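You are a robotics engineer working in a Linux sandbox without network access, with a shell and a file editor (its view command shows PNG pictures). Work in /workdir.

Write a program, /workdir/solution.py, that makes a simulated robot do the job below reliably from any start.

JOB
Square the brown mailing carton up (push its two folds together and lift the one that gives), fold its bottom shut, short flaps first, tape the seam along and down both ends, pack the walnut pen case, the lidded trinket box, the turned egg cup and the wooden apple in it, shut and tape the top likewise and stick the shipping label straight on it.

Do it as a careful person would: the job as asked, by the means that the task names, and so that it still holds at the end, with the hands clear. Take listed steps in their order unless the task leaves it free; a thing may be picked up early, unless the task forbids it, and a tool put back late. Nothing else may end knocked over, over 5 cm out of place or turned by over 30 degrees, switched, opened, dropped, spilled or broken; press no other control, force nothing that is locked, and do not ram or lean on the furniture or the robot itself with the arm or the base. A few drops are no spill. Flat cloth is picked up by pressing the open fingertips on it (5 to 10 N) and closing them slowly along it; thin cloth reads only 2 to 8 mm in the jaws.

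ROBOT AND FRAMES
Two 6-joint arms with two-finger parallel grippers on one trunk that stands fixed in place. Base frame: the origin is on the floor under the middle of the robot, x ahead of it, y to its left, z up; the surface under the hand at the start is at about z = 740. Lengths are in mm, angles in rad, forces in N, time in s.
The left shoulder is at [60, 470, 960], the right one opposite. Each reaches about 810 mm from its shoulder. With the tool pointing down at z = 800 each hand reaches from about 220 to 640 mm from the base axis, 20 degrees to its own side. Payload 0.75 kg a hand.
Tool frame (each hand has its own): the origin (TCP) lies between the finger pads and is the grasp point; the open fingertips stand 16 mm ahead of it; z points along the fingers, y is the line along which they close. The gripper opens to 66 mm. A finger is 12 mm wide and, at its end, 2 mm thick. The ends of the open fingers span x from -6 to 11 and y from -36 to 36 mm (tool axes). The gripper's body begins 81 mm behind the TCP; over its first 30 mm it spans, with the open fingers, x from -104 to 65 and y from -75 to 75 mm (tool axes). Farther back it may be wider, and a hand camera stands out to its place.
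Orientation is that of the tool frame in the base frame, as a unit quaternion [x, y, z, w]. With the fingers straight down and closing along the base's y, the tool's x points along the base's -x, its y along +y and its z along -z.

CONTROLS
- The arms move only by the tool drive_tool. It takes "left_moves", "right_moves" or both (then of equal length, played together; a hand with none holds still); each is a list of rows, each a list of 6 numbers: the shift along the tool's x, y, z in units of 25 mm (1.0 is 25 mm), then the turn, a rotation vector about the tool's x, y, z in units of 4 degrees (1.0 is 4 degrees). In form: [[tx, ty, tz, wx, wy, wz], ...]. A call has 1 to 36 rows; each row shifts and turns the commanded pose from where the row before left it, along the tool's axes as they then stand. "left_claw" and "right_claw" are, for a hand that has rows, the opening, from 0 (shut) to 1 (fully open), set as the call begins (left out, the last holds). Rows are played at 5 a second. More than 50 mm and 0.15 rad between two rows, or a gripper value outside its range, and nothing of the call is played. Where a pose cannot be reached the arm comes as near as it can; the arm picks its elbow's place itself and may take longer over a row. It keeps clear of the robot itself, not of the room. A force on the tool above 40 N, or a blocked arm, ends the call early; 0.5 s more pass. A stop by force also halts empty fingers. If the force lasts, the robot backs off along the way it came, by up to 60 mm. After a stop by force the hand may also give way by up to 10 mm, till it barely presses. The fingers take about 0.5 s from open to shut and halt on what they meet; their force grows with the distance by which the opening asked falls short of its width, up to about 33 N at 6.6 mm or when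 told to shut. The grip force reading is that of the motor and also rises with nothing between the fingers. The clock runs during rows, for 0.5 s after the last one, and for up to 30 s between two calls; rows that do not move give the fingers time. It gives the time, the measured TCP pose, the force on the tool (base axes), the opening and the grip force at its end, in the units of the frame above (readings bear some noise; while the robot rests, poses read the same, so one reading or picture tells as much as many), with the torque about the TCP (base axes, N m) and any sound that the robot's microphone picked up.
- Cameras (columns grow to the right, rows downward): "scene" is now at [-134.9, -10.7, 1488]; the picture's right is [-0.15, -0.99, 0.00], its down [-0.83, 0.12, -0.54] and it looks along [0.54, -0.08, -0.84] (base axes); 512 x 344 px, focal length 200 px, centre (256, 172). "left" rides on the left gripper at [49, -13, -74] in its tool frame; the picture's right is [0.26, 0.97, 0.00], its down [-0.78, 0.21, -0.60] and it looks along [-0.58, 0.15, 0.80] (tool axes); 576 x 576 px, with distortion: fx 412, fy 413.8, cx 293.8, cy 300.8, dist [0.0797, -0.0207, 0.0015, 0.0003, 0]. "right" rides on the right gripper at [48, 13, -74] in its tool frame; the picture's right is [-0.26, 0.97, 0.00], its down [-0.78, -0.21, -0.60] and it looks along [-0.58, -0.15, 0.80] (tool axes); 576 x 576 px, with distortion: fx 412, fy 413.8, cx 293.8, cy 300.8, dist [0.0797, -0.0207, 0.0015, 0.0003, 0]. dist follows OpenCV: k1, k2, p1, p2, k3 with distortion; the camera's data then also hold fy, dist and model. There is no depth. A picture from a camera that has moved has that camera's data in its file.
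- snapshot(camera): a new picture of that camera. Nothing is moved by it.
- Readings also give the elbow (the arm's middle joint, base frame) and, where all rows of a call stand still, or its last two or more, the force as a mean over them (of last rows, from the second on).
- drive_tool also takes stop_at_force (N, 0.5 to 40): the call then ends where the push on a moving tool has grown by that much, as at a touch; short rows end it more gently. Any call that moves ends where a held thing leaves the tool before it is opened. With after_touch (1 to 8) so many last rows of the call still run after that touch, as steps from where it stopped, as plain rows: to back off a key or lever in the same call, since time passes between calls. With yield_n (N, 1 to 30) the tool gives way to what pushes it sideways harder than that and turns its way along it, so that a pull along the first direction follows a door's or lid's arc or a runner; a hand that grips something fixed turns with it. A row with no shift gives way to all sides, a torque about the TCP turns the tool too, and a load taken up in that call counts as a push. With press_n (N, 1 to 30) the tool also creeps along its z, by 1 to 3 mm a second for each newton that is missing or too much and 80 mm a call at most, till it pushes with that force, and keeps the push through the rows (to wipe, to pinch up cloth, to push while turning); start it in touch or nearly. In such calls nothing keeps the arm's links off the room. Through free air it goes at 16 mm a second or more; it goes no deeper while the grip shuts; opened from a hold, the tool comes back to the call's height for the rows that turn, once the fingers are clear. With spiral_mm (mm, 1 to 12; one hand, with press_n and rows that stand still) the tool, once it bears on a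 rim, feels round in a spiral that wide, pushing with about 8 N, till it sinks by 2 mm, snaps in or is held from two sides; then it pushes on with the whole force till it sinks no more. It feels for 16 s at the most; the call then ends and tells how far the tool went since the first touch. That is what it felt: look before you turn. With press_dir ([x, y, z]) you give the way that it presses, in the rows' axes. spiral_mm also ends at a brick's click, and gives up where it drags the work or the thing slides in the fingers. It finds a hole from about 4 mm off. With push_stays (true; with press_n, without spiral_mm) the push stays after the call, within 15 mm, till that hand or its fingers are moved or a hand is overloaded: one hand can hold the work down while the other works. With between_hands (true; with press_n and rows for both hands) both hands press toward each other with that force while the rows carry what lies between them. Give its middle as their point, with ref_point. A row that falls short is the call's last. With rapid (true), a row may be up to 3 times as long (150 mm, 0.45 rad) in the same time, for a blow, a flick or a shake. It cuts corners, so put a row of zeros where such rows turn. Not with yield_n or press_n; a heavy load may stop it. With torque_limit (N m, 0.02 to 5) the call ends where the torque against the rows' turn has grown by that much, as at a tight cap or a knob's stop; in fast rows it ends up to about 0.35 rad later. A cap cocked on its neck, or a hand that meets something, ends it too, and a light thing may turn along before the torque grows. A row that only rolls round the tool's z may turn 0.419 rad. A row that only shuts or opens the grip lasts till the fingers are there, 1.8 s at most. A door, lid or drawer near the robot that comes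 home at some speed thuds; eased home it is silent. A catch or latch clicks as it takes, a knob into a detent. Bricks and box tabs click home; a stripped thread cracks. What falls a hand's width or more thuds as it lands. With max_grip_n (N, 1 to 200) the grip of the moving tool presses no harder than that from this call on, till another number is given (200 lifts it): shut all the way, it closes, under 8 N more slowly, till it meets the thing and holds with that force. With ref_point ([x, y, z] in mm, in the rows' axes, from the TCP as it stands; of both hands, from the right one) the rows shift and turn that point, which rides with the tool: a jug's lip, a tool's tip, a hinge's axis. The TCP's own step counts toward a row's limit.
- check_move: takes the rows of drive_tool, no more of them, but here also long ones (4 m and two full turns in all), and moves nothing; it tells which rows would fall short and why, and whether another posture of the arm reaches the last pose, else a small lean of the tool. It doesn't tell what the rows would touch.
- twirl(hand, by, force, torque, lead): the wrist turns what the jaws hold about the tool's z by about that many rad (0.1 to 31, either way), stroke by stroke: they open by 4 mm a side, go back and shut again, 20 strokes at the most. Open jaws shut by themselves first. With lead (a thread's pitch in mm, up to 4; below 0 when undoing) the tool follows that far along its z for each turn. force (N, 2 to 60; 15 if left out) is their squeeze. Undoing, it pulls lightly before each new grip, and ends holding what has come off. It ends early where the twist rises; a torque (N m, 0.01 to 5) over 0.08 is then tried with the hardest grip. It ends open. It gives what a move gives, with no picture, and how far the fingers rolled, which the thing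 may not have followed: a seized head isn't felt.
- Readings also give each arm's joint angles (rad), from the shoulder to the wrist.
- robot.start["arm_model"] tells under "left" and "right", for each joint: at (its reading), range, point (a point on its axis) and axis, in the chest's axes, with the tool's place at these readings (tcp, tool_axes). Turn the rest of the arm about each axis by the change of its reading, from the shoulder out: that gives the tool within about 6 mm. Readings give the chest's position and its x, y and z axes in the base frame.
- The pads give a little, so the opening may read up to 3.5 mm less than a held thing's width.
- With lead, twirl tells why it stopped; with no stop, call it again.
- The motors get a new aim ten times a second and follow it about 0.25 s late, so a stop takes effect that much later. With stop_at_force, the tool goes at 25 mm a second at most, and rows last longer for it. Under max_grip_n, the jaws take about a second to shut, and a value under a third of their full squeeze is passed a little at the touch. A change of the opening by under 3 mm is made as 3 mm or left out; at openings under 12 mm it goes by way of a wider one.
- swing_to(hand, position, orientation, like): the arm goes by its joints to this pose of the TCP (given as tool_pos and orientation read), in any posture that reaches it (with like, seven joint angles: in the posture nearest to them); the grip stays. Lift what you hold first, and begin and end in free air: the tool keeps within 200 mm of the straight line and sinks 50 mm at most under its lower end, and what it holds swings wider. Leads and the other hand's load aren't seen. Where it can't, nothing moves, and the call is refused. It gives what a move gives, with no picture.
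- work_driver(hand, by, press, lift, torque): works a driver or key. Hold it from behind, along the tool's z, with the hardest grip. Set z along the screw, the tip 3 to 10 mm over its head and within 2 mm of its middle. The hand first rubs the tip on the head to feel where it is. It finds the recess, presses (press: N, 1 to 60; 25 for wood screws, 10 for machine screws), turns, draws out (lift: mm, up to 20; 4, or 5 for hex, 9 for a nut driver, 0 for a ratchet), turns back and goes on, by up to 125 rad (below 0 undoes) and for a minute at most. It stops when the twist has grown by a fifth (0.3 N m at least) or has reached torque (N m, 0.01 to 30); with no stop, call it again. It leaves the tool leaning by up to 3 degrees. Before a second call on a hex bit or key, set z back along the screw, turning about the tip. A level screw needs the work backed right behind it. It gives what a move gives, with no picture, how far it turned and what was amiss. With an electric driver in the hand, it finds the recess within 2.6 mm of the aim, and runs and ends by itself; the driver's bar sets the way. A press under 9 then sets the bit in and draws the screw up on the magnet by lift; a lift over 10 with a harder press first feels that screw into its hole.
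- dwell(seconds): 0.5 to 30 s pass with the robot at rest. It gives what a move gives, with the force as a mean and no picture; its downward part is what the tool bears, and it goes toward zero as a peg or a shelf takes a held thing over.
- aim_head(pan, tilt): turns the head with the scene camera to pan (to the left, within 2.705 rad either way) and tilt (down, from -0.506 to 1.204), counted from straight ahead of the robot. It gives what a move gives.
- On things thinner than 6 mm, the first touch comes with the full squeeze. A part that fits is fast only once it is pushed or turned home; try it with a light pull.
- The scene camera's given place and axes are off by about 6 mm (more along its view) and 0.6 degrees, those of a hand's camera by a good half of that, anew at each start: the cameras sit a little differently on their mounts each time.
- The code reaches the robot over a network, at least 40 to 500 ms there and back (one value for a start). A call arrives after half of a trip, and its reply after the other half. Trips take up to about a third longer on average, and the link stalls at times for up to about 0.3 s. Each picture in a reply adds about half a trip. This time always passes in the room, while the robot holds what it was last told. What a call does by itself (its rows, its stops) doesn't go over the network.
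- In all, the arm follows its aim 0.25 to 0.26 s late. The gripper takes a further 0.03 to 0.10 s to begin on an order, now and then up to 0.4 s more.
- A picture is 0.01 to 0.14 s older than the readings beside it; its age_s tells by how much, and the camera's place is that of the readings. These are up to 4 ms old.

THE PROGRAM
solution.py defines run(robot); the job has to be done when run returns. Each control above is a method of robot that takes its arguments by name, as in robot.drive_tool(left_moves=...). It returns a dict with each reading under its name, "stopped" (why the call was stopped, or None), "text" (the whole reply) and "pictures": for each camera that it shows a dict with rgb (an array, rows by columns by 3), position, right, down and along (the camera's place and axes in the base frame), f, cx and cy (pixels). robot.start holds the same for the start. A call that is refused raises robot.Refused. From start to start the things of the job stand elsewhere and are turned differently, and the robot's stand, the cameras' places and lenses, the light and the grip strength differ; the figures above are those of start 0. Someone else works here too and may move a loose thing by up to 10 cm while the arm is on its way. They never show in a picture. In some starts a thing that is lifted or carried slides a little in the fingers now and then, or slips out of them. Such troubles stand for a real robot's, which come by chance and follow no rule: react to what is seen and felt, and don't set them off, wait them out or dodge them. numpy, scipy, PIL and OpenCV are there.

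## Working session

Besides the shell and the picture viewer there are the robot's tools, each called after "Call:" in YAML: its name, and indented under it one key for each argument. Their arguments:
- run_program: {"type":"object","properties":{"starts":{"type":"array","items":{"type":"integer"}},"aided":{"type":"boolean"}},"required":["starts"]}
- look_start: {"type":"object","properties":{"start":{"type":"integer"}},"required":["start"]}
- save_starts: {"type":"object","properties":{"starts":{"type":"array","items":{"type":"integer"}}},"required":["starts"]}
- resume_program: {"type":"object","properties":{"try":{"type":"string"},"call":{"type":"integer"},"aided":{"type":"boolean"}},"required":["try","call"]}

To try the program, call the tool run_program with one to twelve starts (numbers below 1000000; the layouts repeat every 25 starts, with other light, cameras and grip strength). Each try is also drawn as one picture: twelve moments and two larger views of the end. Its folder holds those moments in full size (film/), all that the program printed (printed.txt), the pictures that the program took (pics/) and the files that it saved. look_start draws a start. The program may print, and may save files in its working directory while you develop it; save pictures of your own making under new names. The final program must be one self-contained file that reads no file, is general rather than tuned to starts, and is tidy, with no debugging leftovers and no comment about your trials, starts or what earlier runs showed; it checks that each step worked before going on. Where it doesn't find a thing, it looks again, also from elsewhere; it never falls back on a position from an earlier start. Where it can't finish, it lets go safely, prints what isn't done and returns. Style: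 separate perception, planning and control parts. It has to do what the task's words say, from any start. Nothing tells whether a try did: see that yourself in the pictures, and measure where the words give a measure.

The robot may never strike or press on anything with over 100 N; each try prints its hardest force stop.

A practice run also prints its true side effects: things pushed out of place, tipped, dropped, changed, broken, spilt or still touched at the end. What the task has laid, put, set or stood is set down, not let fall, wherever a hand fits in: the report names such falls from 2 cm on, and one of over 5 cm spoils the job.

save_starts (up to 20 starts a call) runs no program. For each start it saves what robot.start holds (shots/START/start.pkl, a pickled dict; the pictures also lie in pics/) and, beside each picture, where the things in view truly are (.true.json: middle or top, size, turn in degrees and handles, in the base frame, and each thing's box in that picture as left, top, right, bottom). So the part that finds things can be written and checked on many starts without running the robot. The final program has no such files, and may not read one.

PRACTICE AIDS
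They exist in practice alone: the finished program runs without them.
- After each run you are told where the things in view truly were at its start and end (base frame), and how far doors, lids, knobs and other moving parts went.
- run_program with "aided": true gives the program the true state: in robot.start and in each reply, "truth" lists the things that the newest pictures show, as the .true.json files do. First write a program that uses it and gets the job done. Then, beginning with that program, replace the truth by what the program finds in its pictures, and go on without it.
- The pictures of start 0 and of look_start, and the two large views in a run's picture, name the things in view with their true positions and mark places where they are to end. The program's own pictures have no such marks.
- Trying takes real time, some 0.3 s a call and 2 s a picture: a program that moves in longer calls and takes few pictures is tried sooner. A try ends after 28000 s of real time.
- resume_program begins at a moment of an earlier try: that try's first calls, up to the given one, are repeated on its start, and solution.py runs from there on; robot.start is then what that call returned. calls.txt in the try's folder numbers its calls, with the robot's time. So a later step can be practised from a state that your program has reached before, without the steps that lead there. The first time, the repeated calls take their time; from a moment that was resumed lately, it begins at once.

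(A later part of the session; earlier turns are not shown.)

Call:
resume_program:
  try: "018_start4"
  call: 61
  aided: true

```text
start 4: the program ran to its end; ended at 196 s after 37 calls; force stops 3, the hardest at 43 N; side effects: order carton back top is still touched; picture: runs/030_start4/film.png
truly, at the start (base frame, mm): brown mailing carton middle [405.0, -150.0, 742.0], turned -90.0 degrees; walnut pen case middle [667.0, -227.0, 753.0], turned -71.0 degrees; brown mailing carton inside top [360.0, -150.0, 813.0], turned -90.0 degrees; lidded trinket box middle [514.0, 12.0, 761.0], turned -66.0 degrees; turned egg cup middle [420.0, 12.0, 761.0], turned 89.0 degrees; wooden apple middle [360.0, 170.0, 760.0], turned -154.0 degrees; shipping label middle [598.0, 80.0, 815.0], turned -90.0 degrees; brown mailing carton front bottom flap middle [319.0, -150.0, 742.0], turned to 0.0 degrees (shut 90.0, open 0.0); brown mailing carton back bottom flap middle [319.0, -290.0, 751.0], turned to 0.0 degrees (shut 90.0, open 0.0); brown mailing carton back wall middle [405.0, -290.0, 751.0], turned to 178.0 degrees (shut 90.0, open 0.0); brown mailing carton left bottom flap middle [323.0, -115.0, 748.0], turned to 0.0 degrees (shut 90.0, open 0.0); brown mailing carton left wall middle [405.0, -115.0, 748.0], turned to 2.0 degrees (shut 90.0, open 0.0); brown mailing carton front top flap middle [491.0, -150.0, 742.0], turned to 0.0 degrees (shut 90.0, open 0.0); brown mailing carton back top flap middle [491.0, -290.0, 751.0], turned to 0.0 degrees (shut 90.0, open 0.0); brown mailing carton left top flap middle [487.0, -115.0, 748.0], turned to 0.0 degrees (shut 90.0, open 0.0); red tape gun middle [434.0, -526.0, 769.0], turned 10.0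 degrees
truly, at the end (base frame, mm): brown mailing carton middle [364.0, -136.0, 745.0], turned -109.0 degrees; walnut pen case middle [667.0, -227.0, 753.0], turned -71.0 degrees; lidded trinket box middle [517.0, 31.0, 761.0], turned -61.0 degrees; turned egg cup middle [424.0, 37.0, 761.0], turned 88.0 degrees; wooden apple middle [360.0, 170.0, 760.0], turned -154.0 degrees; shipping label middle [598.0, 80.0, 815.0], turned -90.0 degrees; brown mailing carton left bottom flap middle [322.0, -21.0, 823.0], turned to 0.0 degrees (shut 90.0, open 0.0); brown mailing carton left wall middle [400.0, -48.0, 816.0], turned to 79.8 degrees (shut 90.0, open 0.0); brown mailing carton right top flap middle [407.0, -277.0, 809.0], turned to -1.1 degrees (shut 90.0, open 0.0); brown mailing carton back top flap middle [447.0, -190.0, 878.0], turned to 3.9 degrees (shut 90.0, open 0.0); brown mailing carton back wall middle [366.0, -162.0, 887.0], turned to 100.2 degrees (shut 90.0, open 0.0); brown mailing carton right wall middle [330.0, -250.0, 816.0], turned to 79.8 degrees (shut 90.0, open 0.0); brown mailing carton left top flap middle [477.0, -76.0, 810.0], turned to 1.3 degrees (shut 90.0, open 0.0); brown mailing carton back bottom flap middle [284.0, -134.0, 892.0], turned to 1.4 degrees (shut 90.0, open 0.0); brown mailing carton right bottom flap middle [252.0, -222.0, 822.0], turned to 1.4 degrees (shut 90.0, open 0.0); brown mailing carton front bottom flap middle [282.0, -107.0, 753.0], turned to 1.2 degrees (shut 90.0, open 0.0)
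truly, parts that move: brown mailing carton front bottom flap turns from 90 (shut) to 0 (open) degrees: 0 at the start, 0 to 1.2 on the way, 1.2 at the end; brown mailing carton back bottom flap turns from 90 (shut) to 0 (open) degrees: 0 at the start, 0 to 1.5 on the way, 1.4 at the end; brown mailing carton back wall turns from 90 (shut) to 0 (open) degrees: 178 at the start, 45 to 178 on the way, 100.2 at the end; brown mailing carton left bottom flap turns from 90 (shut) to 0 (open) degrees: 0 at the start, 0 to 0 on the way, 0 at the end; brown mailing carton left wall turns from 90 (shut) to 0 (open) degrees: 2 at the start, 2 to 135 on the way, 79.8 at the end; brown mailing carton front top flap turns from 90 (shut) to 0 (open) degrees: 0 at the start, 0 to 0 on the way, 0 at the end; brown mailing carton back top flap turns from 90 (shut) to 0 (open) degrees: 0 at the start, 0 to 8.3 on the way, 3.9 at the end; brown mailing carton left top flap turns from 90 (shut) to 0 (open) degrees: 0 at the start, 0 to 2 on the way, 1.3 at the end
2 -248.1  888. ] err [ 0.6  0.4 -2.4] [ 1.  -0.1 -0.3] F [-1.9 -3.3  3.7] gap 66.1
70  r [ 407.8 -215.5  883.4] err [ 0.2 -0.7 -1.6] [ 0.5 -0.1 -0. ] F [-3.9 -4.3  2.6] gap 66.1
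71 carton [ 418.7 -119.4  811.5] x [  6.7 -99.8   0.1] z [-99.8  -6.7   0. ] lean 105.0 [[0, 0, 1, 0], [0, 0, 0, 0]] miss 0.7 11
72  r [ 410.5 -146.9  849. ] err [ 5.1 -4.5 12.1] [-0.4 -0.7 -0.1] F [ -6.7 -10.   16.2] gap 66.1
73 carton [424.3 -82.8 792.9] x [  4.6 -99.9  -0. ] z [-99.9  -4.6   0.1] lean 135.0 [[0, 2, 1, 0], [0, 0, 0, 0]] miss 0.5 10
76 carton [ 425.7 -123.   813. ] x [  4.3 -99.9  -0.1] z [-99.9  -4.3   0.2] lean 96.8 [[0, 2, 1, 0], [0, 0, 0, 1]] miss 0.7 11
78 carton [ 425.9 -129.1  813.7] x [  4.2 -99.9  -0.1] z [-99.9  -4.2   0.1] lean 91.9 [[0, 2, 1, 0], [0, 0, 0, 1]] miss 0.7 11
checkpoint square call 78
left clasp 26.0 (np.float64(300.0), -32, 20)
right clasp 34.0 (np.float64(105.0), -32, -32)
86  l [426.6  -5.2 836.2] err [ 5.8  6.  -2.7] [ 0.2 -0.6  0.8] F [-4.3 16.4  2.1] gap 49.8
86  r [ 421.3 -254.2  842.2] err [ 2.5 -7.7  1.1] [-0.2 -0.3 -1.1] F [ -1.2 -14.2  -0.1] gap 50.2
  want [ 425.9 -129.1  838.7]
88 carton [ 426.4 -129.5  813.6] x [  3.7 -99.9  -0.2] z [-99.9  -3.7   0.2] lean 89.3 [[0, 2, 1, 0], [0, 0, 0, 1]] miss 0.8 11
  want [ 404.9 -129.4  905. ]
90 carton [ 372.  -132.2  813.9] x [-31.8 -94.8   0.1] z [-94.8  31.8   0.2] lean 91.1 [[0, 1, 2, 0], [0, 0, 0, 1]] miss 0.7 10
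  want [ 370.  -130.   881.5]
92 carton [ 371.6 -133.1  814. ] x [-31.9 -94.8  -0. ] z [-94.8  31.9   1.1] lean 90.4 [[0, 1, 2, 0], [0, 0, 7, 1]] miss 0.6 10
93 STOP stopped in row 3 (right hand): the force on the tool passed its limit at 43 N (the readings are from after the stop); the commanded pose is now the measured one
  want [ 370.  -130.   861.5]
94 carton [ 372.6 -134.4  814.9] x [-32.2 -94.7  -0.1] z [-94.7  32.2   2.3] lean 89.6 [[0, 1, 1, 0], [0, 0, 4, 1]] miss 0.7 10
95 STOP stopped in row 12 (right hand): the force on the tool passed its limit at 42 N (the readings are from after the stop); the commanded pose is now the measured one
96 STOP stopped in row 5 (right hand): the force on the tool passed its limit at 42 N (the readings are from after the stop); the commanded pose is now the measured one
97 carton [ 372.2 -147.   816.1] x [-31.6 -94.9   0.1] z [-94.6  31.5   7.5] lean 79.8 [[0, 1, 1, 0], [0, -1, 4, 1]] miss 0.7 10
98 snap left  bbf=1 btf=4 bw=100 lbf=0 ltf=1 lw=80 rbf=1 rtf=-1 rw=80 ('c', [364.0, -136.0, 745.0], -109.0, 4)
checkpoint stand call 98
```

```bash
cd /workdir && ls -la . src ex && wc -l src/* ex/*
```

```text
.:
total 104
drwxr-xr-x 11 agent agent  4096 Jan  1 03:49 .
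drwxr-xr-x 22 root  root   4096 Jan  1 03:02 ..
drwxr-xr-x  2 agent agent  4096 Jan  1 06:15 __pycache__
drwxr-xr-x  2 agent agent  4096 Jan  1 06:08 ex
drwxr-xr-x  2 agent agent  4096 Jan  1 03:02 pics
drwxr-xr-x 32 agent agent  4096 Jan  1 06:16 runs
drwxr-xr-x 27 agent agent  4096 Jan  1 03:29 shots
-rw-r--r--  1 agent agent 53021 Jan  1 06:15 solution.py
drwxr-xr-x  2 agent agent  4096 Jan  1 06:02 src
drwxr-xr-x  3 agent agent  4096 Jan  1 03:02 start0
drwxr-xr-x  3 agent agent  4096 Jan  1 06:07 tmp
drwxr-xr-x  2 agent agent  4096 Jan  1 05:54 tools

ex:
total 80
drwxr-xr-x  2 agent agent  4096 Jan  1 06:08 .
drwxr-xr-x 11 agent agent  4096 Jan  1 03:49 ..
-rw-r--r--  1 agent agent 10124 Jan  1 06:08 dev.py
-rw-r--r--  1 agent agent  1443 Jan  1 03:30 e1.py
-rw-r--r--  1 agent agent  2018 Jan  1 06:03 e10.py
-rw-r--r--  1 agent agent  1585 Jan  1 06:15 e11.py
-rw-r--r--  1 agent agent  2194 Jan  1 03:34 e2.py
-rw-r--r--  1 agent agent  1566 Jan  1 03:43 e3.py
-rw-r--r--  1 agent agent   673 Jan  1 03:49 e4.py
-rw-r--r--  1 agent agent  1190 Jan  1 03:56 e5.py
-rw-r--r--  1 agent agent  2064 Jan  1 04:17 e6.py
-rw-r--r--  1 agent agent  1614 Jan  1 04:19 e7.py
-rw-r--r--  1 agent agent  1135 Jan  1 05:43 e8.py
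-rw-r--r--  1 agent agent  1150 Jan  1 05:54 e9.py
-rw-r--r--  1 agent agent  2522 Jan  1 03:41 kin.py
-rw-r--r--  1 agent agent  2594 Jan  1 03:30 lib0.py
-rw-r--r--  1 agent agent  4602 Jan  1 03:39 vis.py

src:
total 64
drwxr-xr-x  2 agent agent 4096 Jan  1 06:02 .
drwxr-xr-x 11 agent agent 4096 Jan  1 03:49 ..
-rw-r--r--  1 agent agent 3164 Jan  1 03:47 10_geometry.py
-rw-r--r--  1 agent agent 4443 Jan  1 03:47 20_arm.py
-rw-r--r--  1 agent agent 3472 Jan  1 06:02 25_things.py
-rw-r--r--  1 agent agent 7103 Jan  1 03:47 30_camera.py
-rw-r--r--  1 agent agent 7177 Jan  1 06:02 32_carton.py
-rw-r--r--  1 agent agent 4578 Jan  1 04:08 40_paths.py
-rw-r--r--  1 agent agent 4788 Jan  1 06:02 42_routes.py
-rw-r--r--  1 agent agent 6587 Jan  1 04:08 50_control.py
  117 src/10_geometry.py
   98 src/20_arm.py
   84 src/25_things.py
  143 src/30_camera.py
  151 src/32_carton.py
   91 src/40_paths.py
  101 src/42_routes.py
  142 src/50_control.py
  165 ex/dev.py
   28 ex/e1.py
   30 ex/e10.py
   20 ex/e11.py
   41 ex/e2.py
   23 ex/e3.py
   12 ex/e4.py
   29 ex/e5.py
   25 ex/e6.py
   22 ex/e7.py
   17 ex/e8.py
   13 ex/e9.py
   49 ex/kin.py
   51 ex/lib0.py
   74 ex/vis.py
 1526 total
```

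```bash
cd /workdir && cat src/10_geometry.py src/20_arm.py src/25_things.py
```

```text
"""Sets up a flat mailing carton, packs it, tapes it and labels it with two light arms.

Parts, in this order: geometry, arm model, perception, planning, control, the job.
Lengths are in mm and angles in rad unless a name says degrees.
"""
import itertools

import cv2
import numpy as np
from scipy.optimize import least_squares
from scipy.spatial.transform import Rotation

# ======================================================================================
# Geometry
# ======================================================================================

X, Y, Z = np.eye(3)
TABLE = 740.0
DEG = np.pi / 180


class Failed(Exception):
    """A step could not be done, or its check did not pass."""


def unit(v):
    v = np.asarray(v, float)
    return v / np.linalg.norm(v)


def rx(a):
    c, s = np.cos(a), np.sin(a)
    return np.array([[1, 0, 0], [0, c, -s], [0, s, c]])


def ry(a):
    c, s = np.cos(a), np.sin(a)
    return np.array([[c, 0, s], [0, 1, 0], [-s, 0, c]])


def rz(a):
    c, s = np.cos(a), np.sin(a)
    return np.array([[c, -s, 0], [s, c, 0], [0, 0, 1]])


def turn(vector):
    return cv2.Rodrigues(np.asarray(vector, float))[0]


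def turn_vector(matrix):
    return Rotation.from_matrix(matrix).as_rotvec()


def wrap(angle, period=2 * np.pi):
    return (angle + period / 2) % period - period / 2


def axes(z, x):
    """The rotation whose z axis is z and whose x axis is as near to x as can be."""
    z = unit(z)
    x = unit(x - z * np.dot(x, z))
    return np.column_stack([x, np.cross(z, x), z])


class Pose:
    """A place p and a rotation R. pose @ other chains poses, pose(points) maps points."""

    def __init__(self, p=(0, 0, 0), R=np.eye(3)):
        self.p = np.array(p, float)
        self.R = np.array(R, float)

    def __matmul__(self, other):
        return Pose(self.p + self.R @ other.p, self.R @ other.R)

    def __call__(self, points):
        return np.asarray(points, float) @ self.R.T + self.p

    def inverse(self):
        return Pose(-self.R.T @ self.p, self.R.T)

    def shifted(self, shift):
        return Pose(self.p + shift, self.R)

    def backed(self, distance):
        """The pose drawn back along its own z axis."""
        return self.shifted(-distance * self.R[:, 2])

    def turned(self, vector, about):
        R = turn(vector)
        return Pose(about + R @ (self.p - about), R @ self.R)

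    def toward(self, other, share):
        return Pose(self.p + (other.p - self.p) * share,
                    self.R @ turn(turn_vector(self.R.T @ other.R) * share))

    def apart(self, other):
        """Distance and angle to another pose."""
        cosine = (np.sum(self.R * other.R) - 1) / 2
        return np.linalg.norm(other.p - self.p), np.arccos(np.clip(cosine, -1, 1))

    @property
    def yaw(self):
        return np.arctan2(self.R[1, 0], self.R[0, 0])


def on_table(x, y, yaw=0.0):
    return Pose([x, y, TABLE], rz(yaw))


CORNER_SIGNS = np.array(list(itertools.product((-1.0, 1.0), repeat=3)))
BOX_EDGES = [(i, j) for i in range(8) for j in range(i + 1, 8) if i ^ j in (1, 2, 4)]


def box_corners(pose, size):
    return pose(CORNER_SIGNS * np.asarray(size) / 2)


# ======================================================================================
# Arm model
# ======================================================================================

HANDS = ("left", "right")
JOINT_RANGE = np.array([[-3.054, 3.054], [-1.815, 1.221], [0.035, 3.106],
                        [-3.054, 3.054], [-1.832, 2.199], [-3.054, 3.054]])
JOINT_STIFFNESS = np.array([80.0, 530.0, 450.0, 70.0, 120.0, 20.0])    # N m / rad
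UPPER_ARM = np.array([60.0, 0.0, 300.0])
FOREARM = 300.0
WRIST_TO_TCP = 199.7
FINGERTIP = 16.0
FULL_GAP = 66.0
TOOL_AXES = ry(np.pi / 2)
CAMERA_MOUNT = {"left": Pose([48.6, -13, -74.2], turn(np.array([-31.17, -23.98, 72.42]) * DEG)),
                "right": Pose([48.6, 13, -74.2], turn(np.array([-25.65, -33.32, 100.8]) * DEG))}


class Arm:
    """Kinematics of one arm, with the errors of its joint readings and camera mount."""

    def __init__(self, name):
        self.name = name
        self.side = 1.0 if name == "right" else -1.0
        self.shoulder = np.array([60.0, -470.0 * self.side, 960.0])
        self.errors = np.zeros(12)    # six joint offsets, then the camera's shift and turn

    @property
    def offsets(self):
        return self.errors[:6]

    @property
    def mount(self):
        nominal = CAMERA_MOUNT[self.name]
        return Pose(nominal.p + self.errors[6:9], turn(self.errors[9:]) @ nominal.R)

    def chain(self, q):
        """The tool's pose, and a point on and the direction of each joint's axis."""
        s = self.side
        waist = rz(s * q[0])
        elbow = self.shoulder + waist @ ry(q[1]) @ UPPER_ARM
        fore = waist @ ry(q[1] + q[2] - np.pi / 2)
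        wrist = elbow + FOREARM * fore[:, 0]
        hand = fore @ rx(s * q[3]) @ ry(q[4])
        tool = Pose(wrist + WRIST_TO_TCP * hand[:, 0], hand @ rx(s * q[5]) @ TOOL_AXES)
        points = np.array([self.shoulder, self.shoulder, elbow, wrist, wrist, wrist])
        directions = np.array([s * Z, waist[:, 1], waist[:, 1], s * fore[:, 0], hand[:, 1],
                               s * hand[:, 0]])
        return tool, points, directions

    def tool(self, q):
        return self.chain(q)[0]

    def joints(self, pose, near=None):
        """Joint angles for a tool pose (None if too far), nearest to the given ones."""
        s = self.side
        wrist = pose.p - WRIST_TO_TCP * pose.R[:, 2] - self.shoulder
        out, upper = np.hypot(wrist[0], wrist[1]), np.linalg.norm(UPPER_ARM)
        cosine = (wrist @ wrist - upper ** 2 - FOREARM ** 2) / (2 * upper * FOREARM)
        if abs(cosine) > 1:
            return None
        bend, crook = np.arccos(cosine), np.arctan2(UPPER_ARM[0], UPPER_ARM[2])
        waist = np.arctan2(wrist[1], wrist[0])
        lift = (np.arctan2(out, wrist[2]) - crook
                - np.arctan2(FOREARM * np.sin(bend), upper + FOREARM * cosine))
        M = (rz(waist) @ ry(lift + bend + crook - np.pi / 2)).T @ pose.R @ TOOL_AXES.T
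        options = [np.array([s * waist, lift, bend + crook,
                             s * np.arctan2(k * M[1, 0], -k * M[2, 0]),
                             k * np.arccos(np.clip(M[0, 0], -1, 1)),
                             s * np.arctan2(k * M[0, 1], k * M[0, 2])]) for k in (1, -1)]
        if near is None:
            return options[0]
        return min(options, key=lambda q: np.abs(q - near)[3:].sum())

    def spare(self, q):
        """How far the joints are from their limits and from the stretched arm."""
        if q is None:
            return -1.0
        motor = q - self.offsets
        return min(np.min(motor - JOINT_RANGE[:, 0]), np.min(JOINT_RANGE[:, 1] - motor),
                   (motor[2] - 0.35) / 2)

    def torques(self, q, force, point):
        """Joint torques (N m) that go with a force at a point."""
        _, points, directions = self.chain(q)
        return np.sum(np.cross(point - points, force) * directions, axis=1) / 1000

    def friction_lag(self, q, sense):
        """By how much the joints rest off their command after moving in the given sense."""
        tool, points, _ = self.chain(q)
        outward = rz(self.side * q[0])[:, 0]
        reach = (np.array([points[2], points[3], tool.p]) - self.shoulder) @ outward / 1000
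        load = reach @ [8.3, 8.9, 3.6]
        middle = np.array([0, 0.07 * load, 0.0, 0, 0.1, 0])
        half = np.array([0.15, 0.25 + 0.08 * abs(load), 0.48, 0.25, 0.2, 0.15])
        return (middle - half * sense) * DEG


# ======================================================================================
# Models of the things
# ======================================================================================

LONG, SHORT, HEIGHT, FLAP, CARD = 210.0, 140.0, 101.0, 71.0, 3.4
SQUARE = np.pi / 2


class Block:
    """A box-shaped solid: its middle's pose and its size."""

    def __init__(self, pose, size):
        self.pose, self.size = pose, np.array(size, float)

    @property
    def corners(self):
        return box_corners(self.pose, self.size)

    def placed(self, pose):
        return Block(pose @ self.pose, self.size)


def block(low, high):
    low, high = np.array(low, float), np.array(high, float)
    return Block(Pose((low + high) / 2), high - low)


class Carton:
    """The carton. Its frame lies in the tube's middle, x along the long walls and z toward the
    end that is worked on. Walls 0 to 3 face -y, +x, +y and -x. lean is the short walls' angle
    to x; flaps holds the inward angles of the four flaps at the +z end, then at the other."""

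    def __init__(self, pose, lean=SQUARE, flaps=None):
        self.pose, self.lean = pose, lean
        self.flaps = np.zeros((2, 4)) if flaps is None else np.array(flaps, float)

    def placed(self, pose):
        return Carton(pose, self.lean, self.flaps)

    def wall(self, k):
        """The middle of a wall's inner face: x along the wall, y into the carton."""
        middle = (X * LONG / 2 if k % 2 else -rz(self.lean)[:, 0] * SHORT / 2) * (1 if k < 2 else -1)
        return self.pose @ Pose(middle, rz((self.lean if k % 2 else 0) + np.pi * (k // 2)))

    def hinge(self, k, end=0):
        """The middle of a flap's crease: x along it, y into the carton, z out of the tube."""
        return self.wall(k) @ Pose(R=ry(np.pi * end)) @ Pose(Z * (HEIGHT / 2 - 3.6 * (k % 2)))

    def flap(self, k, end=0, angle=None):
        """As hinge, but with z along the flap."""
        return self.hinge(k, end) @ Pose(R=rx(-(self.flaps[end, k] if angle is None else angle)))

    def blocks(self):
        """Each wall, followed by its two flaps."""
        parts = []
        for k, width in enumerate((LONG, SHORT) * 2):
            tall = HEIGHT / 2 - 3.6 * (k % 2)
            parts.append(block([-width / 2 - 1, -CARD, -tall], [width / 2 + 1, 0, tall])
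                         .placed(self.wall(k)))
            sheet = block([2.5 - width / 2, -CARD, 0], [width / 2 - 2.5, 0, FLAP])
            parts += [sheet.placed(self.flap(k, end)) for end in (0, 1)]
        return parts

    def boxes(self):
        return np.array([part.corners for part in self.blocks()])


def lying_carton(place, lean, flaps=None):
    """The carton on its front wall, with the bottom as the end that is worked on. place lies
    under that wall's middle, with x from the left fold to the right one and y to the top."""
    middle = [np.cos(lean) * SHORT / 2, 0, np.sin(lean) * SHORT / 2 + CARD]
    return Carton(place @ Pose(middle, rx(np.pi / 2)), lean, flaps)


# The tape gun's frame lies on the table under its middle, with x to the nose.
GUN_PARTS = [block([-154, -28, 13], [-20, -5, 45]), block([-18, -45, 0], [90, 64, 56]),
             block([60, -63, 0], [154, -20, 56])]
ROLLER, ROLLER_RADIUS = np.array([141.5, -50.7, 29.0]), 12.0

FIXTURES = [block([-400, -1500, 600], [1500, 1500, TABLE]),
            block([-400, -800, 770], [190, 800, 828]),
            block([740, -700, TABLE], [1000, 700, 1050])]
```

```bash
cd /workdir && cat src/30_camera.py src/32_carton.py src/40_paths.py
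```

```text
# ======================================================================================
# Perception: cameras and outlines
# ======================================================================================


class View:
    """A picture with the pose of its camera (x right, y down, z along the view)."""

    def __init__(self, picture, hand=None, motor=None):
        self.rgb = np.asarray(picture["rgb"])
        self.hand, self.motor = hand, motor
        u, _, v = np.linalg.svd(np.column_stack([picture[k] for k in ("right", "down", "along")]))
        self.pose = Pose(picture["position"], u @ v)
        self.focal = np.array([picture["f"], picture.get("fy", picture["f"])], float)
        self.centre = np.array([picture["cx"], picture["cy"]]) - 0.5
        self.dist = np.array(picture.get("dist", np.zeros(5)), float)
        self.size = np.array(self.rgb.shape[1::-1])
        self.smooth = cv2.GaussianBlur(self.rgb.astype(np.float32), (0, 0), 0.7)
        total = self.smooth.sum(axis=2) + 20
        self.warmth = (self.smooth[..., 0] - self.smooth[..., 2]) / total

    def project(self, points, pose=None):
        pose = pose or self.pose
        local = (np.asarray(points, float) - pose.p) @ pose.R
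        xy = np.clip(local[..., :2] / np.maximum(local[..., 2:], 1.0), -3, 3)
        x, y = xy[..., 0], xy[..., 1]
        k1, k2, p1, p2, _ = self.dist
        r = np.minimum(x * x + y * y, 2.0)
        gain = 1 + k1 * r + k2 * r * r
        bent = np.stack([x * gain + 2 * p1 * x * y + p2 * (r + 2 * x * x),
                         y * gain + p1 * (r + 2 * y * y) + 2 * p2 * x * y], axis=-1)
        return bent * self.focal + self.centre

    def rays(self, pixels):
        pixels = np.asarray(pixels, float)
        flat = ((pixels - self.centre) / self.focal).reshape(-1, 1, 2)
        xy = cv2.undistortPoints(flat, np.eye(3), self.dist).reshape(pixels.shape)
        return np.concatenate([xy, np.ones_like(xy[..., :1])], axis=-1) @ self.pose.R.T

    def at_height(self, pixels, z):
        rays = self.rays(pixels)
        return self.pose.p + rays * ((z - self.pose.p[2]) / rays[..., 2:])

    def holds(self, pixels, margin=0):
        return np.all((pixels >= margin) & (pixels <= self.size - 1 - margin), axis=-1)

    def sample(self, image, pixels):
        pixels = np.asarray(pixels, np.float32)
        grid = pixels.reshape(-1, 1, 2) if pixels.ndim == 2 else pixels
        values = cv2.remap(image, grid, None, cv2.INTER_LINEAR, borderMode=cv2.BORDER_REPLICATE)
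        return values[:, 0] if pixels.ndim == 2 else values

    def covered(self, solids):
        """The mask of the pixels that convex solids (arrays of points) cover."""
        mask = np.zeros(self.rgb.shape[:2], np.uint8)
        for points in solids:
            hull = cv2.convexHull(np.round(self.project(points) * 8).astype(np.int32))
            cv2.fillConvexPoly(mask, hull, 1, shift=3)
        return mask


def edge_points(corners, count=5):
    shares = np.linspace(0, 1, count)[:, None]
    return np.concatenate([corners[i] + (corners[j] - corners[i]) * shares for i, j in BOX_EDGES])


class Outline:
    """Points on the outline of a set of boxes in one view, and where the picture has them."""

    def __init__(self, view, boxes, step=6.0):
        self.view = view
        rows = []
        for k, corners in enumerate(boxes):
            spans = corners[[4, 2, 1]] - corners[0]
            for i, j in BOX_EDGES:
                facing = [(CORNER_SIGNS[i, a] * spans[a]) @ (view.pose.p - corners[i]) > 0
                          for a in range(3) if CORNER_SIGNS[i, a] == CORNER_SIGNS[j, a]]
                count = int(np.linalg.norm(corners[j] - corners[i]) / step)
                if facing[0] != facing[1]:
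                    rows += [(k, i, j, (n + 0.5) / count) for n in range(count)]
        self.rows = np.array(rows)
        box, first, second = self.rows[:, :3].astype(int).T
        points = self.points(boxes)
        self.pixels = view.project(points)
        along = view.project(points + (boxes[box, second] - boxes[box, first]) * 0.01) - self.pixels
        normals = along[:, ::-1] * [1, -1] / (np.linalg.norm(along, axis=1)[:, None] + 1e-9)
        outward = self.pixels - view.project(boxes[box].mean(axis=1))
        self.normals = normals * np.sign(np.sum(outward * normals, axis=1))[:, None]
        mask = view.covered([edge_points(corners) for corners in boxes])
        free = view.holds(self.pixels, 4)
        for distance in (1.6, 4, 8):
            free &= view.sample(mask, np.round(self.pixels + distance * self.normals)) == 0
        self.keep(free)

    def keep(self, chosen):
        self.rows, self.pixels = self.rows[chosen], self.pixels[chosen]
        self.normals = self.normals[chosen]

    def points(self, boxes):
        box, first, second = self.rows[:, :3].astype(int).T
        share = self.rows[:, 3:]
        return boxes[box, first] * (1 - share) + boxes[box, second] * share

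    def snap(self, reach):
        """Moves each point to the step from card to table within reach; drops those with none."""
        if len(self.rows):
            self.pixels, found = find_steps(self.view, self.view.warmth, self.pixels, self.normals,
                                            reach, 0.06, -0.04)
            self.keep(found)
        return self

    def misses(self, boxes, camera=None):
        gap = self.view.project(self.points(boxes), camera) - self.pixels
        return np.sum(gap * self.normals, axis=1)


def find_steps(view, image, pixels, normals, reach, inside, outside):
    """Along each normal, the steepest fall from above inside to below outside."""
    steps = np.arange(-reach - 4, reach + 4.01, 0.5)
    values = view.sample(image, pixels[:, None] + steps[None, :, None] * normals[:, None])
    fall = values[:, 6:-10] - values[:, 10:-6]
    score = np.where((values[:, :-16] > inside) & (values[:, 16:] < outside), fall, 0)
    best, each = score.argmax(axis=1), np.arange(len(pixels))
    found = (score[each, best] > 0.3 * abs(inside - outside)) & (best > 0) & (best < fall.shape[1] - 1)
    best = np.clip(best, 1, fall.shape[1] - 2)
    before, at, after = (fall[each, best + k] for k in (-1, 0, 1))
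    fine = np.clip(0.5 * (before - after) / np.minimum(before - 2 * at + after, -1e-6), -1, 1)
    return pixels + normals * (steps[8:-8][best] + 0.5 * fine)[:, None], found


def robust_fit(misses, start, spread, scale, centre=None, rounds=4):
    """Gauss-Newton fit that discounts misses beyond scale, with a prior of the given spread."""
    x, spread = np.array(start, float), np.asarray(spread, float)
    centre = x.copy() if centre is None else centre
    for _ in range(rounds):
        r = misses(x)
        J = np.column_stack([(misses(x + 1e-3 * step) - r) * 1e3 for step in np.diag(spread)])
        weight = 1 / (1 + (r / scale) ** 2)
        information = J.T @ (J * weight[:, None]) + np.eye(len(x)) * 4
        x -= spread * np.linalg.solve(information, J.T @ (r * weight) + 4 * (x - centre) / spread)
    return x, 2 * spread * np.sqrt(np.diag(np.linalg.inv(information)))


# ======================================================================================
# Perception: the carton, and the arms' errors as measured against it
# ======================================================================================


def flat_carton(pose):
    """The boxes of the flat carton. Its x runs from the left fold to the right one, its y to
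    the top flaps, and its origin lies under the middle of the lower long wall."""
    low, high, layer = CARD / 2, CARD / 2 + SHORT * np.sin(2 * DEG), 3.3
    left, right = -LONG / 2, LONG / 2 + SHORT
    boxes = []
    for x0, z0, x1, z1 in ((left, low, left + LONG, low), (left + LONG, low, right, high),
                           (right - LONG, high + layer, right, high + layer),
                           (left, low + layer, left + SHORT, high + layer)):
        wall = pose @ Pose([(x0 + x1) / 2, 0, (z0 + z1) / 2], ry(-np.arctan2(z1 - z0, x1 - x0)))
        hinge = HEIGHT / 2 - (0 if x1 - x0 > SHORT + 1 else 3.6)
        boxes.append(box_corners(wall, [x1 - x0 + 2, HEIGHT, CARD]))
        for end in (-1, 1):
            flap = wall @ Pose([0, end * (hinge + FLAP / 2), 0])
            boxes.append(box_corners(flap, [x1 - x0 - 5, FLAP + 0.6, CARD]))
    return np.array(boxes)


def flat_middle(pose):
    return pose([SHORT / 2, 0, 5])


def top_view(view, image, z, low, high, cell):
    """The image as seen from straight above, on the plane at height z; rows go along x."""
    x, y = np.meshgrid(np.arange(low[0], high[0], cell), np.arange(low[1], high[1], cell),
                       indexing="ij")
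    pixels = view.project(np.stack([x, y, np.full_like(x, z)], axis=-1))
    return view.sample(image, pixels), view.holds(pixels)


def find_flat_carton(view):
    """The flat carton's pose from the head's picture, or None."""
    low, cell = np.array([60.0, -800.0]), 4.0
    warmth, seen = top_view(view, view.warmth, TABLE + 8, low, (900, 500), cell)
    bright = top_view(view, view.smooth.max(axis=2), TABLE + 8, low, (900, 500), cell)[0]
    score = (((warmth > 0.11) & (warmth < 0.36) & (bright > 80)) * 1.0 - (warmth < -0.04)) * seen
    grid = np.stack(np.meshgrid(*[np.arange(-62, 63) * cell] * 2, indexing="ij"), axis=-1)
    half, best = np.array([(LONG + SHORT) / 2, HEIGHT / 2 + FLAP]), (0.0, None)
    for yaw in np.arange(-180, 0, 3) * DEG:
        beyond = np.max(np.abs(grid @ rz(yaw)[:2, :2]) - half, axis=-1)
        inside, rim = beyond < 0, (beyond > 0) & (beyond < 20)
        fit = cv2.filter2D(score, -1, inside / inside.sum() - 0.3 * rim / rim.sum(),
                           borderType=cv2.BORDER_CONSTANT)
        peak = np.unravel_index(fit.argmax(), fit.shape)
        if fit[peak] > best[0]:
            best = (fit[peak], on_table(*(low + cell * np.array(peak)), yaw) @ Pose(-X * SHORT / 2))
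    if best[0] < 0.75:
        return None
    return refit_flat_carton([view], best[1], (5, 3, 2))


def refit_flat_carton(views, pose, reaches):
    x = np.array([*pose.p[:2], pose.yaw])
    for reach in reaches:
        outlines = [Outline(view, flat_carton(on_table(*x))).snap(reach) for view in views]

        def misses(x):
            boxes = flat_carton(on_table(*x))
            return np.concatenate([outline.misses(boxes) for outline in outlines])

        x, _ = robust_fit(misses, x, [30, 30, 0.2], max(reach / 5, 0.7))
    return on_table(*x)


def lock_on(view, boxes):
    """The boxes' outline in a view whose camera may be off by some degrees, or None."""
    guess = view.pose
    x, spread = np.zeros(6), np.array([15.0] * 3 + [0.06] * 3)

    def camera(x):
        return Pose(guess.p + x[:3], turn(x[3:]) @ guess.R)

    for reach in (70, 50, 30, 15, 8, 4, 3):
        outline = Outline(view, boxes).snap(reach)
        if len(outline.rows) < 40:
            break
        x, _ = robust_fit(lambda x: outline.misses(boxes, camera(x)), x, spread, reach / 4,
                          np.zeros(6))
        view.pose = camera(x)
    view.pose = guess
    if len(outline.rows) < 60 or np.median(np.abs(outline.misses(boxes, camera(x)))) > 0.7:
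        return None
    return outline


ERROR_SPREAD = np.r_[np.array([1.0, 0.5, 0.5, 3.0, 1.0, 4.0]) * DEG, [4.0] * 3, [0.3 * DEG] * 3]


class Fingertips:
    """The outline of a hand's open fingertips in its own camera, which tells how that is mounted."""

    EDGES = (([-0.8, 33, 16], [8.4, 33, 16]), ([8.4, 33, 16], [15.9, 33, -4]),
             ([-0.8, 32.6, 16], [-7.8, 34.4, -4]))

    def __init__(self, views):
        self.view, self.hand = views[0], views[0].hand
        ends = np.array([np.array(edge) * [1, side, 1] for side in (-1, 1) for edge in self.EDGES])
        shares = np.linspace(0.15, 0.85, 9)[None, :, None]
        self.points = (ends[:, :1] * (1 - shares) + ends[:, 1:] * shares).reshape(-1, 3)
        ahead = self.points + 0.01 * np.repeat(ends[:, 1] - ends[:, 0], 9, axis=0)
        inner = self.points * [0, 1.1, 1] + [4, 0, -8]
        brightest = np.max([view.smooth.max(axis=2) for view in views], axis=0)
        probe = Arm(self.hand)
        core = self.view.project([[4, -40, -6], [4, 40, -6]], probe.mount)
        level = np.median(self.view.sample(brightest, core))
        dark = np.clip(1 - (brightest - level) / (0.45 * level + 10), -1, 1).astype(np.float32)

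        def misses(mount_errors):
            probe.errors[6:] = mount_errors
            return self.misses(probe)

        for reach in (28, 16, 8, 4, 3):
            pixels = self.view.project(self.points, probe.mount)
            along = self.view.project(ahead, probe.mount) - pixels
            normals = along[:, ::-1] * [1, -1] / np.linalg.norm(along, axis=1)[:, None]
            outward = pixels - self.view.project(inner, probe.mount)
            self.normals = normals * np.sign(np.sum(outward * normals, axis=1))[:, None]
            self.pixels, self.found = find_steps(self.view, dark, pixels, self.normals, reach, 0.3, -0.2)
            misses(robust_fit(misses, probe.errors[6:], ERROR_SPREAD[6:], reach / 4, np.zeros(6))[0])

    def misses(self, arm):
        gap = self.view.project(self.points, arm.mount) - self.pixels
        return np.sum(gap * self.normals, axis=1) * self.found


def calibrate(arms, outlines, fingertips, carton):
    """Fits both arms' errors and the flat carton's pose to outlines from the hand cameras.
    Returns that pose and each outline's median miss in pixels."""

    def each(x):
        arms["left"].errors, arms["right"].errors = x[:12], x[12:24]
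        boxes = flat_carton(on_table(*x[24:]))
        return ([o.misses(boxes, camera_pose(arms[o.view.hand], o.view.motor)) for o in outlines]
                + [tips.misses(arms[tips.hand]) for tips in fingertips])

    x = np.r_[arms["left"].errors, arms["right"].errors, carton.p[:2], carton.yaw]
    centre, spread = np.r_[np.zeros(24), x[24:]], np.r_[ERROR_SPREAD, ERROR_SPREAD, 30, 30, 0.1]
    for scale in (30, 4, 1):
        x, _ = robust_fit(lambda x: np.concatenate(each(x)), x, spread, scale, centre, rounds=2)
    return on_table(*x[24:]), [np.median(np.abs(miss)) for miss in each(x)]


def camera_pose(arm, motor):
    return arm.tool(motor + arm.offsets) @ arm.mount


# ======================================================================================
# Planning: paths
# ======================================================================================


def pointing(direction, x_toward=None, roll=0.0):
    """A tool orientation with the fingers along direction."""
    return axes(direction, -X if x_toward is None else np.asarray(x_toward, float)) @ rz(roll)


def straight_paths(ways, speed, least=1):
    """Joint paths, one step a row, for {key: (arm, joints now, poses from the present one on)}.
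    All ways have equally many poses and pass them together."""
    paths = {key: [q] for key, (_, q, _) in ways.items()}
    legs = len(next(iter(ways.values()))[2]) - 1
    step, spin = speed * ROW_TIME, min(speed / 1000, 0.12)
    lengths = [max(max(np.array(way[k].apart(way[k + 1])) / [step, spin]) for _, _, way in ways.values())
               for k in range(legs)]
    lengths = np.maximum(lengths, least / legs)
    marks = np.r_[0, np.cumsum(lengths) + 1e-6 * np.arange(1, legs + 1)]
    for mark in np.linspace(0, marks[-1], int(np.ceil(marks[-1])) + 1)[1:]:
        k = min(np.searchsorted(marks, mark) - 1, legs - 1)
        for key, (arm, _, way) in ways.items():
            pose = way[k].toward(way[k + 1], (mark - marks[k]) / (marks[k + 1] - marks[k]))
            q = arm.joints(pose, paths[key][-1])
            if q is None or arm.spare(q) < -0.04 or np.max(np.abs(q - paths[key][-1])) > 0.9:
                raise Failed(f"the {arm.name} arm can't pass {np.round(pose.p)}")
            paths[key].append(q)
    return {key: path[1:] for key, path in paths.items()}


def joint_path(arm, corners, speed=170.0):
    """A path through sets of joint angles, one step a row, easing in and out."""
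    fine = np.concatenate([np.linspace(a, b, 24, endpoint=False) for a, b in zip(corners, corners[1:])]
                          + [corners[-1:]])
    poses = [arm.tool(q) for q in fine]
    steps = [max(*(np.array(a.apart(b)) / [speed * ROW_TIME, min(speed / 1400, 0.125)]), change / 0.14)
             for a, b, change in zip(poses, poses[1:], np.abs(np.diff(fine, axis=0)).max(axis=1))]
    marks = np.r_[0, np.cumsum(steps)]
    count = int(np.ceil(marks[-1])) + 2
    pace = np.cumsum(np.minimum(1, np.minimum(np.arange(count) + 1, count - np.arange(count)) / 2.5))
    return list(np.column_stack([np.interp(pace / pace[-1] * marks[-1], marks, joint)
                                 for joint in fine.T]))


def looking(arm, eye, target, up):
    """The tool pose that puts the hand's camera at eye, with target in the picture's middle."""
    camera = axes(np.asarray(target, float) - eye, np.cross(np.asarray(target, float) - eye, up))
    return Pose(eye, camera) @ arm.mount.inverse()


def calibration_postures(arm, middle, count=8):
    """Postures that show the flat carton from many sides and tell most about the arm's errors."""
    rng, probe = np.random.default_rng(0), Arm(arm.name)
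    marks = middle + np.array([[x, y, 0] for x in (-110, 110) for y in (-150, 150)])
    options = []
    for _ in range(6000):
        eye = middle + rng.uniform([-250, -400, 230], [150, 400, 450])
        up = rz(rng.uniform(0, 2 * np.pi))[:, 0]
        pose = looking(arm, eye, middle, up).turned(np.zeros(3), eye)
        pose = pose.turned(8 * DEG * pose.R[:, 1], eye)
        q = arm.joints(pose)
        if (arm.spare(q) > 0.12 and q[4] > 0.35 and abs(q[3]) < 1.5 and abs(q[5]) < 2.4
                and 930 < pose.p[2] and 250 < pose.p[0] < 600 and pose.R[2, 2] < -0.2
                and 340 < np.linalg.norm(eye - middle) < 540):
            def seen(errors):
                probe.errors = errors
                local = camera_pose(probe, q).inverse()(marks)
                return (local[:, :2] / local[:, 2:]).ravel() * 412

            J = np.column_stack([seen(0.01 * e) - seen(0 * e) for e in np.diag(ERROR_SPREAD)]) * 100
            options.append((q, J.T @ J))
            if len(options) == 80:
                break
    chosen, information = [], np.eye(12)
    while options and len(chosen) < count:
        best = int(np.argmax([np.linalg.slogdet(information + gain)[1] for _, gain in options]))
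        q, gain = options.pop(best)
        chosen.append(q)
        information += gain
    return chosen


def in_turn(start, postures):
    """The postures in an order that keeps the moves between them short."""
    left, ordered = list(postures), [start]
    while left:
        ordered.append(left.pop(int(np.argmin([np.abs(q - ordered[-1]).max() for q in left]))))
    return ordered[1:]
```

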